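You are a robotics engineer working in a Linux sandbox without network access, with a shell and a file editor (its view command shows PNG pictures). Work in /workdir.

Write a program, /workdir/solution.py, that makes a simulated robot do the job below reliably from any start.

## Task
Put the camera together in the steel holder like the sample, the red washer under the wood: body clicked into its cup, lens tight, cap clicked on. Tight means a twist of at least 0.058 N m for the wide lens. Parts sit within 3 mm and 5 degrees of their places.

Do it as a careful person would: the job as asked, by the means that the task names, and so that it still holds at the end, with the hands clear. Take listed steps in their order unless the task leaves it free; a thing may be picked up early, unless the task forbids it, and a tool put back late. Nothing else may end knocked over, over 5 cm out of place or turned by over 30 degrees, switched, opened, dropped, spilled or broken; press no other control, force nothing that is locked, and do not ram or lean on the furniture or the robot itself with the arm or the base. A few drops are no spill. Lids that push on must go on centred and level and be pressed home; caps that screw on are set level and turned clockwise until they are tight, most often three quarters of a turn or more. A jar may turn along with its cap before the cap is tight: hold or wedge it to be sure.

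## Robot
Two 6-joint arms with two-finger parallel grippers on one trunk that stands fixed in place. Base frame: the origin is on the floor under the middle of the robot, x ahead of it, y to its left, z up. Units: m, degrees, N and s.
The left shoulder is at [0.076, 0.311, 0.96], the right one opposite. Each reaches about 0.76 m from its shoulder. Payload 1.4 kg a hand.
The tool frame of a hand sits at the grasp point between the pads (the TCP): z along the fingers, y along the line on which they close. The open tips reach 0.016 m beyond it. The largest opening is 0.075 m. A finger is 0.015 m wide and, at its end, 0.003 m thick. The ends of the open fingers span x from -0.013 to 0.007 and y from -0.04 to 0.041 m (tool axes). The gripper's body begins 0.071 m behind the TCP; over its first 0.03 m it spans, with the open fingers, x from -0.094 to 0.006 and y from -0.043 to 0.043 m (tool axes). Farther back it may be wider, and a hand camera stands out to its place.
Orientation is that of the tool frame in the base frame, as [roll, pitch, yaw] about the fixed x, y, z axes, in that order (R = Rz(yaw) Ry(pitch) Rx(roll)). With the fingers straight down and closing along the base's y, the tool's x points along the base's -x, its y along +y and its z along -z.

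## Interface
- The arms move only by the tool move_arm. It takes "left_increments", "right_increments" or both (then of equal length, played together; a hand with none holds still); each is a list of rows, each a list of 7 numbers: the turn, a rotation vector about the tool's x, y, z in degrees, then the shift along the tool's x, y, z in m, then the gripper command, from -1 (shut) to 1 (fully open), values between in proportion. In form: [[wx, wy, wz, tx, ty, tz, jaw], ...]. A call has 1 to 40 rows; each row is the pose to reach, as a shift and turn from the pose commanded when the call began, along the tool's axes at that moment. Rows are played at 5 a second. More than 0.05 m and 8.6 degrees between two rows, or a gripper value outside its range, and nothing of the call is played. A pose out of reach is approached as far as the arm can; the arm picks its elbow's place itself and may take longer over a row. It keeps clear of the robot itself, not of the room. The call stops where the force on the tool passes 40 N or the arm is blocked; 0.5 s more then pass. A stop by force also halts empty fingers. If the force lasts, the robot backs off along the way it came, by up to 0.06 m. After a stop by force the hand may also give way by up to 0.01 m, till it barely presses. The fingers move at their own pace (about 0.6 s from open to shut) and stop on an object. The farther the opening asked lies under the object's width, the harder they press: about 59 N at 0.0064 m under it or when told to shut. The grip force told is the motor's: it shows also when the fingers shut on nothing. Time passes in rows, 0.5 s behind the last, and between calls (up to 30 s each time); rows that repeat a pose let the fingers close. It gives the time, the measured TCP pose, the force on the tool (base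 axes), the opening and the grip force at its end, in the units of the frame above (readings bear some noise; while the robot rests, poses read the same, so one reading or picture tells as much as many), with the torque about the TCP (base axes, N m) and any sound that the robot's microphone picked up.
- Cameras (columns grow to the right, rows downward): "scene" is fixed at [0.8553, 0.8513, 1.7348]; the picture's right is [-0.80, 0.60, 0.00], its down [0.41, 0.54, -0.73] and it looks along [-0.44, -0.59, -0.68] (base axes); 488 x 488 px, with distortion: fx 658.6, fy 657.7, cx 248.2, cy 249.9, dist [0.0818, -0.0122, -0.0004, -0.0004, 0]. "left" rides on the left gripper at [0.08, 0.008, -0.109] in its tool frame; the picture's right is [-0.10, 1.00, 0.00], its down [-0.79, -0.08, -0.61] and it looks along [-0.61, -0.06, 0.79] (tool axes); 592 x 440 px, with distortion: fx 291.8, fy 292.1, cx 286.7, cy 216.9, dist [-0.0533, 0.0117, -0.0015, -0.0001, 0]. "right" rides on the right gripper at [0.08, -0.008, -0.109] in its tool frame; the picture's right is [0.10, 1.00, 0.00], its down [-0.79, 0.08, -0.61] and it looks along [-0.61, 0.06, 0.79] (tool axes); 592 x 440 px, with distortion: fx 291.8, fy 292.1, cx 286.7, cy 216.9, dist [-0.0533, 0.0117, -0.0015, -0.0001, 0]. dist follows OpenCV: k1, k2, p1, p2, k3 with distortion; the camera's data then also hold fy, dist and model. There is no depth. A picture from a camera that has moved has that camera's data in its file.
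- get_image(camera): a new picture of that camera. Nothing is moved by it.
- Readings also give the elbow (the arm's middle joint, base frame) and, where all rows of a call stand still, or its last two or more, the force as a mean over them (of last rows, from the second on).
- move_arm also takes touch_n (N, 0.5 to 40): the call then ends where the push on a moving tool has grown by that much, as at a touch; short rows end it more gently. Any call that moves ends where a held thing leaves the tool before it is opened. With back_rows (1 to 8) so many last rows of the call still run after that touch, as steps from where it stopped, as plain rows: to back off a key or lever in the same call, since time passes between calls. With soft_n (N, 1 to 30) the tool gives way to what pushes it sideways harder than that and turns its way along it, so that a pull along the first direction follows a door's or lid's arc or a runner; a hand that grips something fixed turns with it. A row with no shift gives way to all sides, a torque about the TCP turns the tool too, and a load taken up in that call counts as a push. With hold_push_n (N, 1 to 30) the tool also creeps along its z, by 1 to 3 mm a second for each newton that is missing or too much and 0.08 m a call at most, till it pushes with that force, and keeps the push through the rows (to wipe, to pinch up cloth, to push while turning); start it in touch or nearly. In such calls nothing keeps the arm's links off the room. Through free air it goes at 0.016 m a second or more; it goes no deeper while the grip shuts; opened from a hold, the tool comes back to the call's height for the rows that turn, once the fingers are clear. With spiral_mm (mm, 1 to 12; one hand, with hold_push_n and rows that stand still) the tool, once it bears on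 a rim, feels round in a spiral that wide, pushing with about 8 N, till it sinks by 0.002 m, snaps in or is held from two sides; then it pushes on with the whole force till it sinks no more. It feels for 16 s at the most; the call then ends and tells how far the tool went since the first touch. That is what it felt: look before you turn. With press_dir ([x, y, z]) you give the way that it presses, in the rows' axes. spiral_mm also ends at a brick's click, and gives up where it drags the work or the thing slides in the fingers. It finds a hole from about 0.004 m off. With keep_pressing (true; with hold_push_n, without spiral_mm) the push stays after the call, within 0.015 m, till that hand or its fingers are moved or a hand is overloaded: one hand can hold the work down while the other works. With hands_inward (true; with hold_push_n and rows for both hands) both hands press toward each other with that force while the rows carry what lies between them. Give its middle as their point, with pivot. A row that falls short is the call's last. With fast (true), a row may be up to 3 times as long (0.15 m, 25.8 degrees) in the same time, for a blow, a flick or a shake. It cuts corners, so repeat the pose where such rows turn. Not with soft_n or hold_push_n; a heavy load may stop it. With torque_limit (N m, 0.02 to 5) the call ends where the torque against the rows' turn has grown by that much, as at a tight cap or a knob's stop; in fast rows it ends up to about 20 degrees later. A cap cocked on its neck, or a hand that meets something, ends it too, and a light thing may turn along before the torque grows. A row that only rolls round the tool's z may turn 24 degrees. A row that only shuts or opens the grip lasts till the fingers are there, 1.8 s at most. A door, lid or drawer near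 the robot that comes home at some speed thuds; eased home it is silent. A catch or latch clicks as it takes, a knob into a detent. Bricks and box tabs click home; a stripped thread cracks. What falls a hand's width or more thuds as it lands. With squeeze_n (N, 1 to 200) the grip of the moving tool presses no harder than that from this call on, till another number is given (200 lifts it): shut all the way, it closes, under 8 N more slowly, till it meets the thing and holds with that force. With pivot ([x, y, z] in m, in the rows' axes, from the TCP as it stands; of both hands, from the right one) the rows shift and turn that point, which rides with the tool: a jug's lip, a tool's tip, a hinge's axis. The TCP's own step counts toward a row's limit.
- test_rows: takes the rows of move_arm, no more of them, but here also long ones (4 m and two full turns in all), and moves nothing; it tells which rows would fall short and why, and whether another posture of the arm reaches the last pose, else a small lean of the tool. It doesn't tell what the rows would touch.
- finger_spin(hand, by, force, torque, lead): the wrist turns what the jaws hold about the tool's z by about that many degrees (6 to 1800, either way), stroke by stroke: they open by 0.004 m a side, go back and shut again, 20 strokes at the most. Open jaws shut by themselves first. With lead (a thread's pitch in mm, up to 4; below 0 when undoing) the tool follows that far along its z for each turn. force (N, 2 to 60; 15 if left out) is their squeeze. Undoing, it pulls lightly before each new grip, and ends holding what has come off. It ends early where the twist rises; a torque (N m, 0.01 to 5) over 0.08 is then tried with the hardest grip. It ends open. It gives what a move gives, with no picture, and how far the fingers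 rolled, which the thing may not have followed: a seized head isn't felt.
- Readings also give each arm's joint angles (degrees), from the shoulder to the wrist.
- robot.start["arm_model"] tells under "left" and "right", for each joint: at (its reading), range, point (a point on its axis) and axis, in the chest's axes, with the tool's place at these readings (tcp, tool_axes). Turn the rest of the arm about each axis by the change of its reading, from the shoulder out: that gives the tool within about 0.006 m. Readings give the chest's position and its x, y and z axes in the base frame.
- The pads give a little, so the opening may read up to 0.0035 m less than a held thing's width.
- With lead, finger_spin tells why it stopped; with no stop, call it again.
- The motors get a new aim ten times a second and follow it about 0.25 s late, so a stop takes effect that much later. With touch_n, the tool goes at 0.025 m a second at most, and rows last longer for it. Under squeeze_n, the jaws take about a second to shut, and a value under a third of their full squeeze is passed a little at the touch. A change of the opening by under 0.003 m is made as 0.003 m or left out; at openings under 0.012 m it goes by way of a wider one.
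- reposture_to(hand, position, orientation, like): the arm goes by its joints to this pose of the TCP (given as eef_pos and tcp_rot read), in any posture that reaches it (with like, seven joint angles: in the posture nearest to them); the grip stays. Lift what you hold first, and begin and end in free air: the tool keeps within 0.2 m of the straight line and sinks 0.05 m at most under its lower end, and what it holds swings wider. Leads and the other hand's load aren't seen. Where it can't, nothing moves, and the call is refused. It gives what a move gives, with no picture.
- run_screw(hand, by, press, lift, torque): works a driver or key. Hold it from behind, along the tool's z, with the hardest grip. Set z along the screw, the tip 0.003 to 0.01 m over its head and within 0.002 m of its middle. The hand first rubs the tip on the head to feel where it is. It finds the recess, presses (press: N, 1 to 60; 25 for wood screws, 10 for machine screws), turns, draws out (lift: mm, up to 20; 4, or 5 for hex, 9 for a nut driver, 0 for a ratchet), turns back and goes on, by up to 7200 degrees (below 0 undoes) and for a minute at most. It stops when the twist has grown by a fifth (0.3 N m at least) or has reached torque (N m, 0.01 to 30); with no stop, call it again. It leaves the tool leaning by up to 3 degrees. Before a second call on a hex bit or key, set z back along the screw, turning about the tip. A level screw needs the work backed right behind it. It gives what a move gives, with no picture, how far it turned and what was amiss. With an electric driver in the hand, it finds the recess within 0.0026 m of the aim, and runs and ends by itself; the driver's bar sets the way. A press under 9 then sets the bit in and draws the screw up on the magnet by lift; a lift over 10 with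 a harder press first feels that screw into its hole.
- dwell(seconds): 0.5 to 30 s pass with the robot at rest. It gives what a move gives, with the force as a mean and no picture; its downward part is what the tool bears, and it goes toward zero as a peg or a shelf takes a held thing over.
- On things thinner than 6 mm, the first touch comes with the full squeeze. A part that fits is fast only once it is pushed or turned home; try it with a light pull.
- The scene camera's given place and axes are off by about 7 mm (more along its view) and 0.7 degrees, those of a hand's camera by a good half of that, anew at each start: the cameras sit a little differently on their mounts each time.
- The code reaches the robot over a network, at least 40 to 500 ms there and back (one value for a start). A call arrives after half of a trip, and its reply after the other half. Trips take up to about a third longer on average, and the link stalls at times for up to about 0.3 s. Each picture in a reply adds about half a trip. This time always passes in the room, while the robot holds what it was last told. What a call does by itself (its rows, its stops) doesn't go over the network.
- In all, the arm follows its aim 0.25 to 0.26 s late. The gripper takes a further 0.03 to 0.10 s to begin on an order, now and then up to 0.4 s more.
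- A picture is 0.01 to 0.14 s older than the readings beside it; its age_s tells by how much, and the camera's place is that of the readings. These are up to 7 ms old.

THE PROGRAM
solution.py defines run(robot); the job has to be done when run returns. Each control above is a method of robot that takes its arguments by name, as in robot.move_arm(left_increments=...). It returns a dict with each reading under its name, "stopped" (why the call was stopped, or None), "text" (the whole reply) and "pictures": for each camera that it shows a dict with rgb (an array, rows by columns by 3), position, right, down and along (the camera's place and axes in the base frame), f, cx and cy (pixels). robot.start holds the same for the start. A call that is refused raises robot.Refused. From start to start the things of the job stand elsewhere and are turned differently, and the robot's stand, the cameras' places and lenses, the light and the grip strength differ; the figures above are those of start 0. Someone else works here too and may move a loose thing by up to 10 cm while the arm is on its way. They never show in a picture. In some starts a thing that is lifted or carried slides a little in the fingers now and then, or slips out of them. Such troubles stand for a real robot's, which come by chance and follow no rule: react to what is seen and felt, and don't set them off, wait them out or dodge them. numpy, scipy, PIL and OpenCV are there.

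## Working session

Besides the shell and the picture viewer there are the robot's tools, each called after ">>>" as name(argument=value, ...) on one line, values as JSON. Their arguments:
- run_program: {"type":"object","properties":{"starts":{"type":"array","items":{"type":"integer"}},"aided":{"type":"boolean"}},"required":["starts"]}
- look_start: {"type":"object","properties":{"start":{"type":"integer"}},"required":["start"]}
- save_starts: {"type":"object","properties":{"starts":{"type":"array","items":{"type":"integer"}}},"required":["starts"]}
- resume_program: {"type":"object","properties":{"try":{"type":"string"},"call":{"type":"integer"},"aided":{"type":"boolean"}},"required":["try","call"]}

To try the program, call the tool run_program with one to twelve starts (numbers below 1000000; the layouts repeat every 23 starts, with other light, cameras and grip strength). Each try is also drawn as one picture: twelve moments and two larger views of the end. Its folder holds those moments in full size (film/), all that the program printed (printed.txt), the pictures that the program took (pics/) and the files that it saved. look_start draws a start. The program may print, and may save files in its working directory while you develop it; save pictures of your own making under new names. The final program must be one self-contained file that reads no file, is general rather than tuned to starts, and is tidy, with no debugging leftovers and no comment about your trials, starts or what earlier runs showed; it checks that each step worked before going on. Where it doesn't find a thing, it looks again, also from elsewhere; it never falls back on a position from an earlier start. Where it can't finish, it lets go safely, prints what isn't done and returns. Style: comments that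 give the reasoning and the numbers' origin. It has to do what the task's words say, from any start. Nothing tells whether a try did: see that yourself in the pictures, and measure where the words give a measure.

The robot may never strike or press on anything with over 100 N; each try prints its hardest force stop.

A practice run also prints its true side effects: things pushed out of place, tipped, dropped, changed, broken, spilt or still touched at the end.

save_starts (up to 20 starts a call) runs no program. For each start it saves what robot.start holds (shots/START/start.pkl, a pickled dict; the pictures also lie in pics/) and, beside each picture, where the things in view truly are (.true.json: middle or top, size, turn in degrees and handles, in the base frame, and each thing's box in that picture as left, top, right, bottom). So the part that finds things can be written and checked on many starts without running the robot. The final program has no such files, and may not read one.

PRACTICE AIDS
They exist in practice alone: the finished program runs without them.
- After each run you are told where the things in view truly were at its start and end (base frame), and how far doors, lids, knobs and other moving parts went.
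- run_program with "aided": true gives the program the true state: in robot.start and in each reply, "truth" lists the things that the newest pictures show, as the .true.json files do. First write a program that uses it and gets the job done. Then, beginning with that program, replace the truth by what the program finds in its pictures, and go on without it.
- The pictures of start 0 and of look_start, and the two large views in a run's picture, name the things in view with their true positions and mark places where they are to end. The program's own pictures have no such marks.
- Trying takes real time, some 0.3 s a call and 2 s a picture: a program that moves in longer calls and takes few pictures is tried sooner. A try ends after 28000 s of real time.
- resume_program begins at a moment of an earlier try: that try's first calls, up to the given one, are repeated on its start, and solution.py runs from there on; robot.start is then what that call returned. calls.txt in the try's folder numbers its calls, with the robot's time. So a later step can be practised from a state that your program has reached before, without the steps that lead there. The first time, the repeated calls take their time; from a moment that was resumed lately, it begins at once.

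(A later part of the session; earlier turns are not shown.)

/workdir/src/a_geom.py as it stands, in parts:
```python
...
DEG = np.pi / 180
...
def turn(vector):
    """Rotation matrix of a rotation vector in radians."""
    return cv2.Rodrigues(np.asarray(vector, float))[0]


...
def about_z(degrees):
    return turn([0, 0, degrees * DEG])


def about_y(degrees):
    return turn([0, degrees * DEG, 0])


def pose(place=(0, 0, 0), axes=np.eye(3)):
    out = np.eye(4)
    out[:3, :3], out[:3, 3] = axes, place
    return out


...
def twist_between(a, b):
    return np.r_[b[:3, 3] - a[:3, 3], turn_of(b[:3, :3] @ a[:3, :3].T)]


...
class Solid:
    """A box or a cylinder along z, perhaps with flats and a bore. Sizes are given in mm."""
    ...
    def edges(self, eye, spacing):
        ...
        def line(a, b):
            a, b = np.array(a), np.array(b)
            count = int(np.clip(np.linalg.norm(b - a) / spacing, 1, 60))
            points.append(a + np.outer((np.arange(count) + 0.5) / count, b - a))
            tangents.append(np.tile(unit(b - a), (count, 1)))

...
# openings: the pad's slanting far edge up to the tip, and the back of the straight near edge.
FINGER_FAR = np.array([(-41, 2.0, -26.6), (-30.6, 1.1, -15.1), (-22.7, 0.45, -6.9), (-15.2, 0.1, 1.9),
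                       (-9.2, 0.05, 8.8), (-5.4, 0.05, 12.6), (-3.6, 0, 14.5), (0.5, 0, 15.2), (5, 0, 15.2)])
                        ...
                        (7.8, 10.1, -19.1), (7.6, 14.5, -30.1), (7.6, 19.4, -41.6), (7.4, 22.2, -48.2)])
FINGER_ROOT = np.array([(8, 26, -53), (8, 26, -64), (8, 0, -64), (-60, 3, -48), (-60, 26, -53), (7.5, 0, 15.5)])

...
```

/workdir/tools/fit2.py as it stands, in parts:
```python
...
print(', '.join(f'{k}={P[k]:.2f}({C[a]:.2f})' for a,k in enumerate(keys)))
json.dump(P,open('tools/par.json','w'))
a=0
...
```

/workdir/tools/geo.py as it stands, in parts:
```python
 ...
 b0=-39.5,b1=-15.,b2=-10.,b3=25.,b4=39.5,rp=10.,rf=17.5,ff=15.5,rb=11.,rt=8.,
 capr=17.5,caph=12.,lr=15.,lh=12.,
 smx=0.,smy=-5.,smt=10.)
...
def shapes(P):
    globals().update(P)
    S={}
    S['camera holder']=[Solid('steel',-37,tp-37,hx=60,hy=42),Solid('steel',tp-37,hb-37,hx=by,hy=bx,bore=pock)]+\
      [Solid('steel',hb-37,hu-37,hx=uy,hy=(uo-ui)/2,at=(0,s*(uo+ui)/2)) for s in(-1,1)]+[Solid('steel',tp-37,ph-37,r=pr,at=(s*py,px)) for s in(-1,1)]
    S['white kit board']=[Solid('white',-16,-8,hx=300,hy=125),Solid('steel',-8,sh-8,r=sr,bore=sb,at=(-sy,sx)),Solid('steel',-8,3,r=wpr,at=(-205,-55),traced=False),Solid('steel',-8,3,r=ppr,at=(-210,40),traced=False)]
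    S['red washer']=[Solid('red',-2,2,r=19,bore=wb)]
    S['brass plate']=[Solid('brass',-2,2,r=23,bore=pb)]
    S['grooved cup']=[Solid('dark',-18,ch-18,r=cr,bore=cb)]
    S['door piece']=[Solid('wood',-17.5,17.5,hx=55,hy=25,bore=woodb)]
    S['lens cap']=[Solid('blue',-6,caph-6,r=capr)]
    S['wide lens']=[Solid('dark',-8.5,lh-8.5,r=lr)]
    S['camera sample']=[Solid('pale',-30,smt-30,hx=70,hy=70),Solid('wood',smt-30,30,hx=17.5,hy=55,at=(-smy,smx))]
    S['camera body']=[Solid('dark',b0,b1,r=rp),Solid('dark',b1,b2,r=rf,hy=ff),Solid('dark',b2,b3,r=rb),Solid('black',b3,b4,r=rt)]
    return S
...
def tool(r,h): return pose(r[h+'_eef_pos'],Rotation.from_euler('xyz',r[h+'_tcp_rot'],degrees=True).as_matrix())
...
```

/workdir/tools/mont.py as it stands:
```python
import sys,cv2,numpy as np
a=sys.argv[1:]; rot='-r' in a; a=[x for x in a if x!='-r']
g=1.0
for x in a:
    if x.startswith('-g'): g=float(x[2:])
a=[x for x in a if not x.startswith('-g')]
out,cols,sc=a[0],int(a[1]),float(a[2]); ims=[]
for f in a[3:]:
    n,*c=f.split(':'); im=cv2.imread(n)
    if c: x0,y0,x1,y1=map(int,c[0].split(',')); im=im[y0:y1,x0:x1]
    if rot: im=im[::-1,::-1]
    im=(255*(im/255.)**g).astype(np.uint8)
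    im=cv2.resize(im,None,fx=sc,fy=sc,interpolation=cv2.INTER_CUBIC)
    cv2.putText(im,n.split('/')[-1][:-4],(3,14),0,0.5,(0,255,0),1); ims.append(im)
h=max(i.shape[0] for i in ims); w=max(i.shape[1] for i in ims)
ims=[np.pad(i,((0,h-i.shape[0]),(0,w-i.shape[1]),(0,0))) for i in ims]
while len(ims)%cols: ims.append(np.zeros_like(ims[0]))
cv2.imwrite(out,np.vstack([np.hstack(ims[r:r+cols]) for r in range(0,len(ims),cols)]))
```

View /workdir/view/a.png

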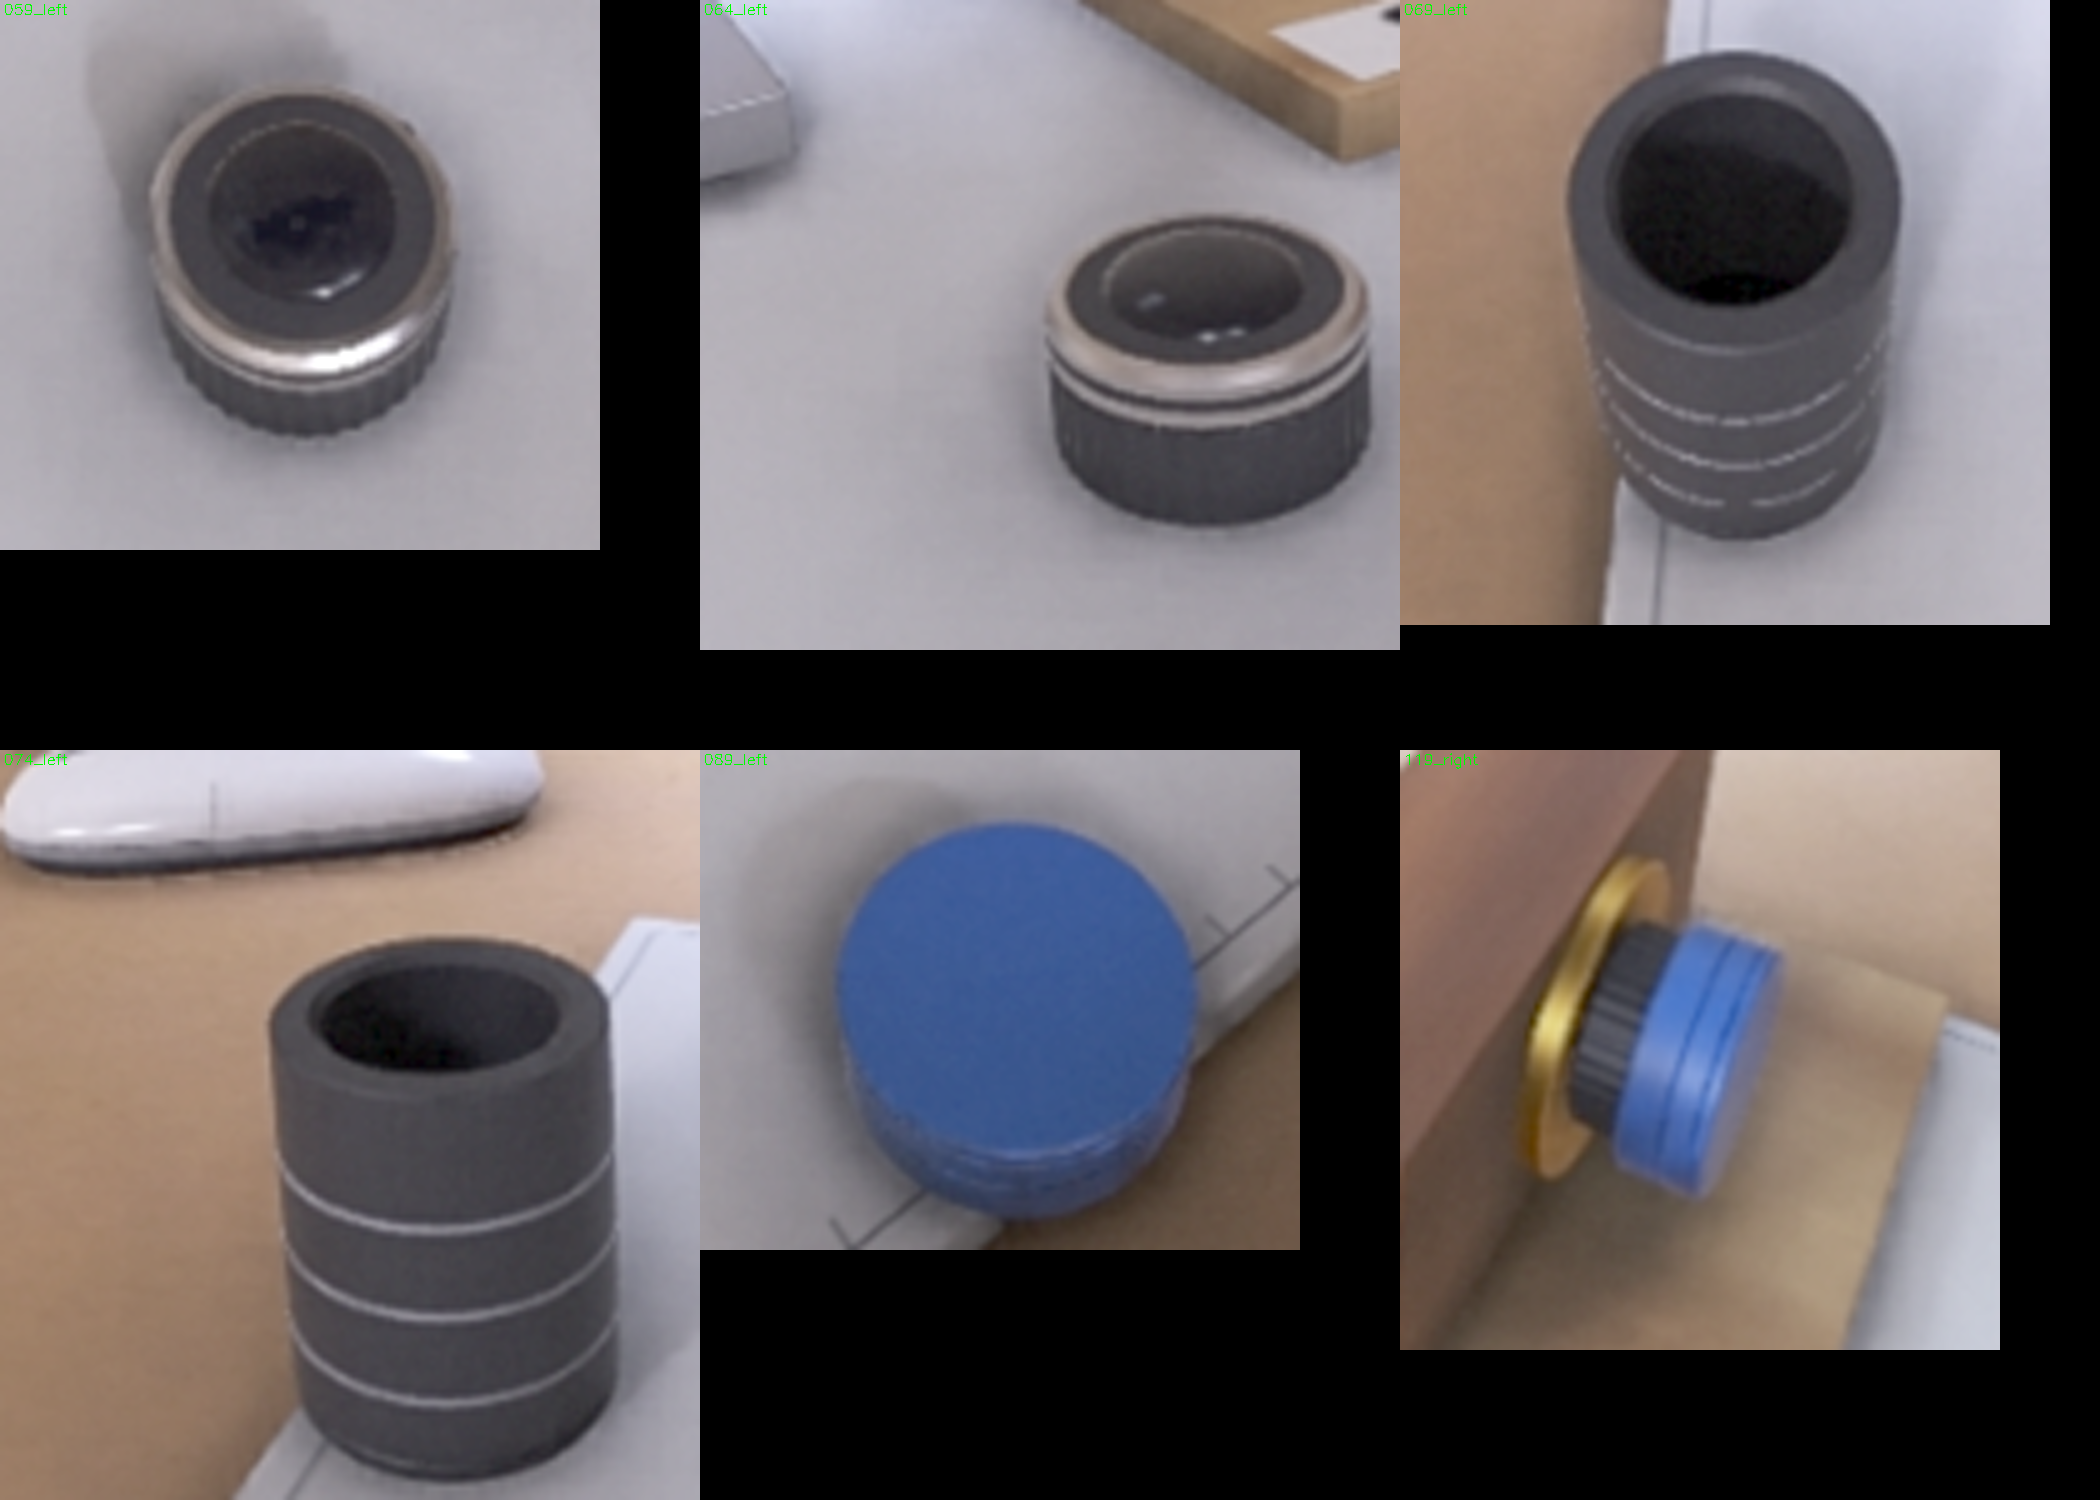

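```bash
cd /workdir; python3 - <<'EOF'
import re
s=open('tools/geo.py').read()
s=s.replace("lr=15.,lh=12.,","lr=15.,lh=12.,lk=10.2,l2=14.,lr2=14.6,l3=15.,lr3=12.8,")
s=s.replace("S['wide lens']=[Solid('dark',-8.5,lh-8.5,r=lr)]","S['wide lens']=[Solid('dark',-8.3,lk-8.3,r=lr),Solid('steel',lk-8.3,l2-8.3,r=lr2,traced=False),Solid('dark',l2-8.3,l3-8.3,r=lr3)]")
open('tools/geo.py','w').write(s)
s=open('src/a_geom.py').read()
a=s.index('FINGER_FAR ='); b=s.index('FINGER_ROOT =')
s=s[:a]+'''FINGER_FAR = np.array([(-42.2, 2.0, -26.4), (-31.9, 1.1, -14.9), (-24.1, 0.45, -6.6), (-16.6, 0.1, 2.2),
                       (-10.65, 0.05, 9.15), (-6.9, 0.05, 13.0), (-5.1, 0, 14.9), (-1.0, 0, 15.6), (3.5, 0, 15.6)])
FINGER_NEAR = np.array([(6.25, 3.2, 10.95), (6.2, 4.95, 2.45), (6.25, 6.8, -7.85), (6.5, 8.0, -13.45),
                        (6.5, 10.1, -18.65), (6.4, 14.5, -29.65), (6.45, 19.4, -41.15), (6.3, 22.2, -47.75)])
'''+s[b:]
s=s.replace("[(8, 26, -53), (8, 26, -64), (8, 0, -64), (-60, 3, -48), (-60, 26, -53), (7.5, 0, 15.5)]","[(6.5, 26, -53), (6.5, 26, -64), (6.5, 0, -64), (-61, 3, -48), (-61, 26, -53), (6.2, 0, 15.7)]")
s=s.replace("/ spacing, 1, 60))","/ spacing, 1, 110))")
open('src/a_geom.py','w').write(s)
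EOF
python3 tools/fit2.py | tail -1 | tr ',' '\n' | grep -E ' l|cap' | tr '\n' ' '; python3 tools/mont.py view/a.png 3 2 -r view/f_008_047.png:630,30,990,360 view/f_008_051.png:690,90,1110,480 view/f_008_120.png:600,30,1100,400
```

```text
 capr=17.32(0.06)  caph=11.42(0.18)  lr=14.80(0.10)  lh=12.36(3.00)  lk=12.24(0.19)  l2=14.03(0.18)  lr2=14.60(3.00)  l3=14.03(0.18)  lr3=13.01(0.05) 
```

View /workdir/view/a.png

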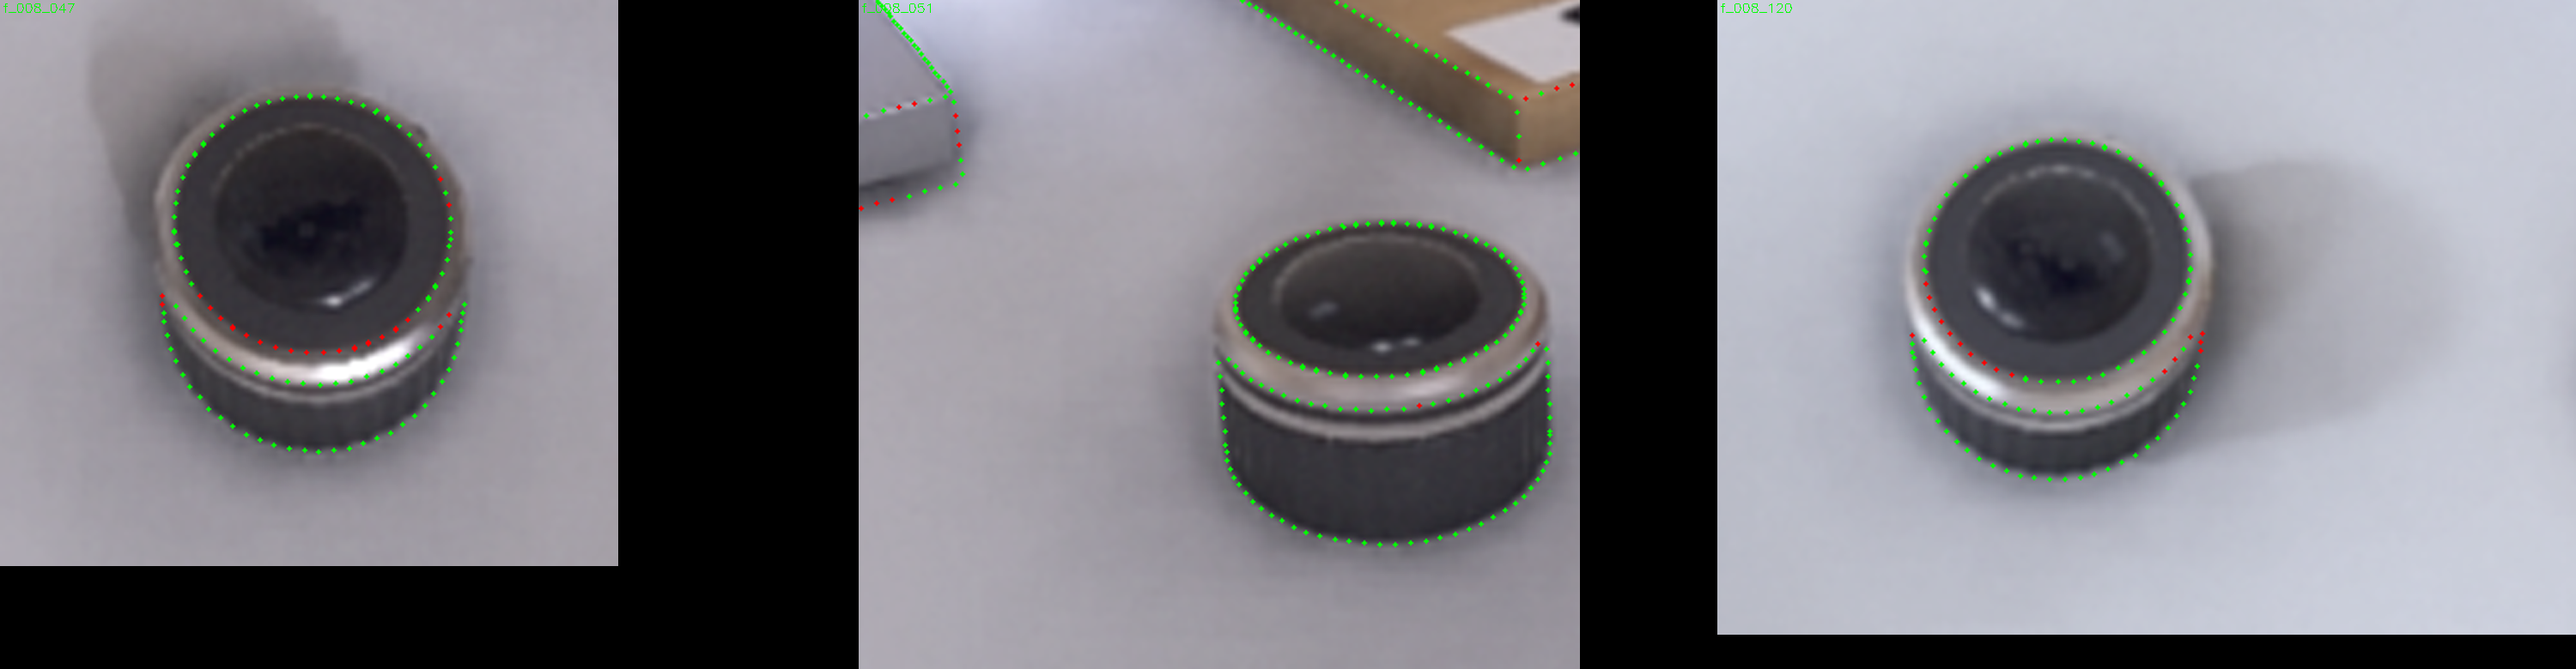

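```bash
cd /workdir; python3 - <<'EOF'
import json
s=open('tools/geo.py').read()
s=s.replace("lk=10.2,","lk=10.2,la=9.7,lb=10.8,")
s=s.replace("S['wide lens']=[Solid('dark',-8.3,lk-8.3,r=lr),Solid('steel',lk-8.3,l2-8.3,r=lr2,traced=False),Solid('dark',l2-8.3,l3-8.3,r=lr3)]","S['wide lens']=[Solid('dark',-8.3,la-8.3,r=lr),Solid('steel',la-8.3,lb-8.3,r=lr,traced=False),Solid('dark',lb-8.3,lk-8.3,r=lr),Solid('steel',lk-8.3,l3-8.5,r=lr2,traced=False),Solid('dark',l3-8.5,l3-8.3,r=lr3)]")
open('tools/geo.py','w').write(s)
P=json.load(open('tools/par.json')); P.update(l3=15,lr3=12.7); json.dump(P,open('tools/par.json','w'))
EOF
python3 tools/fit2.py | tail -1 | tr ',' '\n' | grep -E ' l|cap' | tr '\n' ' '; python3 tools/mont.py view/a.png 3 1.4 -r view/f_008_047.png:630,30,990,360 view/f_008_051.png:690,90,1110,480 view/f_008_120.png:600,30,1100,400
```

```text
 capr=17.32(0.06)  caph=11.42(0.18)  lr=14.79(0.10)  lh=12.36(3.00)  lk=12.24(3.00)  la=12.24(0.19)  lb=12.32(0.39)  l2=14.03(3.00)  lr2=14.60(3.00)  l3=14.15(0.17)  lr3=13.01(0.05) 
```

View /workdir/view/a.png

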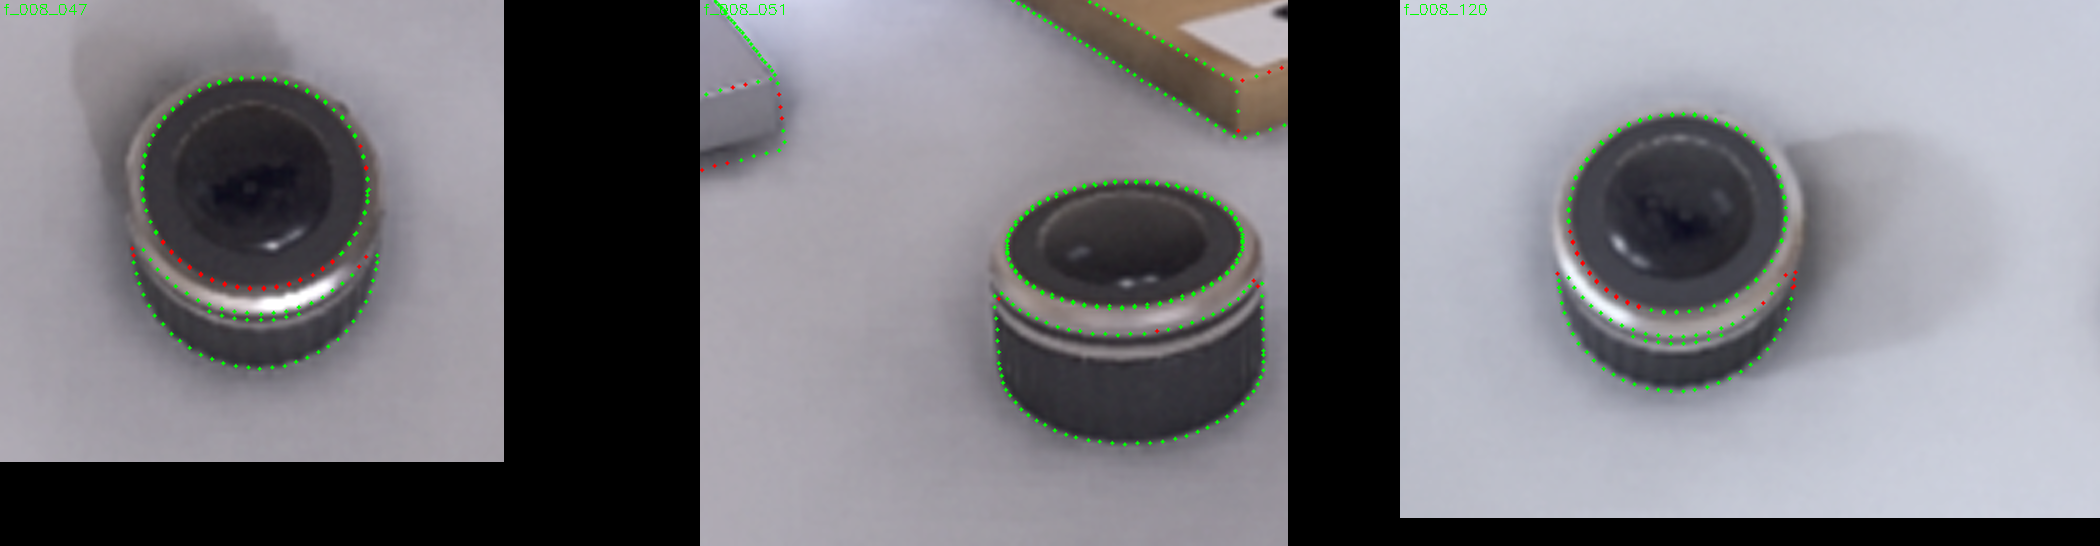

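```bash
cd /workdir; python3 - <<'EOF'
import sys; sys.path.insert(0,'tools')
from geo import *
from scipy.optimize import least_squares
def fw(p,sg,q):
    bx,by,bz,sa,l1,fx,fz,wl,hx,hz=p
    plane=about_z(q[0]); s=np.array([bx,sg*by,bz])+plane@[sa,0,0]; e=s+plane@about_y(q[1])@[0,0,l1]; w=e+plane@about_y(q[1]+q[2]-90)@[fx,0,fz]
    pi=plane@about_y(q[1]+q[2]+q[3]-180); c=w+pi@[0,0,-wl]; A=pi@turn([q[4]*DEG,0,0])@about_z(q[5])@np.diag([-1,1,-1.])
    return pose(c+A@[hx,0,hz],A)
Dt=[]
for k in (5,6,2):
    st,log=pickle.load(open(f'runs/009_start{k}/log.pkl','rb'))
    for n,kw,o,c in log:
        if n!='move_arm': continue
        for h,sg in(('left',1),('right',-1)):
            if h+'_increments' in kw:
                q=np.array(o[h+'_joint angles'])[[0,1,3,4,5,6]]; Dt.append((sg,q,tool(o,h)))
p0=[.06,.3,.96,.02,.264,.245,.06,.074,.044,.1663]
for s5 in(1,-1):
  for s6 in(1,-1):
    res=lambda p:np.concatenate([twist_between(fw(p,sg,(q-[0,0,0,0,90,0])*[-sg,1,1,1,s5*sg,s6*sg]),T)*[1e3,1e3,1e3,57,57,57] for sg,q,T in Dt])
    r=res(p0).reshape(-1,6); print(s5,s6,r.std(0),r.mean(0))
    if r.std()<2: s=least_squares(res,p0); print(s.x*1000,s.fun.reshape(-1,6).std(0))
m=st['arm_model']['left']; P=np.array(m['point']); print(np.linalg.norm(np.diff(P,axis=0),axis=1)*1000)
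EOF
```

```text
1 1 [0.22 0.27 0.27 0.04 0.06 0.05] [-0.01  0.01  0.01 -0.01 -0.    0.01]
[ 59.9  299.98 959.71  20.41 264.04 244.59  60.11  73.93  43.98 166.36] [0.22 0.26 0.27 0.04 0.06 0.05]
1 -1 [18.07 42.94 15.2  22.65 28.53 67.48] [  1.03  -0.39  -7.27  -0.37 -10.98   2.33]
-1 1 [34.38 87.78 15.2  29.31 11.22 11.66] [ 4.01 29.72 -7.27 10.12 -0.33  3.42]
-1 -1 [28.69 74.86  0.27 25.69  9.96 77.94] [ 0.08 29.31  0.01  4.86 -0.57  6.65]
[ 45.54   0.   264.04 252.21  83.92  52.98]
```

```bash
cd /workdir; ls; ls src tools runs
```

```text
pics
runs
shots
solution.py
src
start0
tools
view
runs:
003_start13
004_start0
005_start13
006_start5
007_start5
008_start11
009_start1
009_start2
009_start3
009_start4
009_start5
009_start6
010_start3

src:
a_geom.py

tools:
an1.py
an2.py
an3.py
an4.py
an5.py
ba0.py
fing.py
fing2.py
fit1.py
fit2.py
geo.py
kin.py
mont.py
par.json
reach.py
reach2.py
t1.py
t2.py
xlib.py
```

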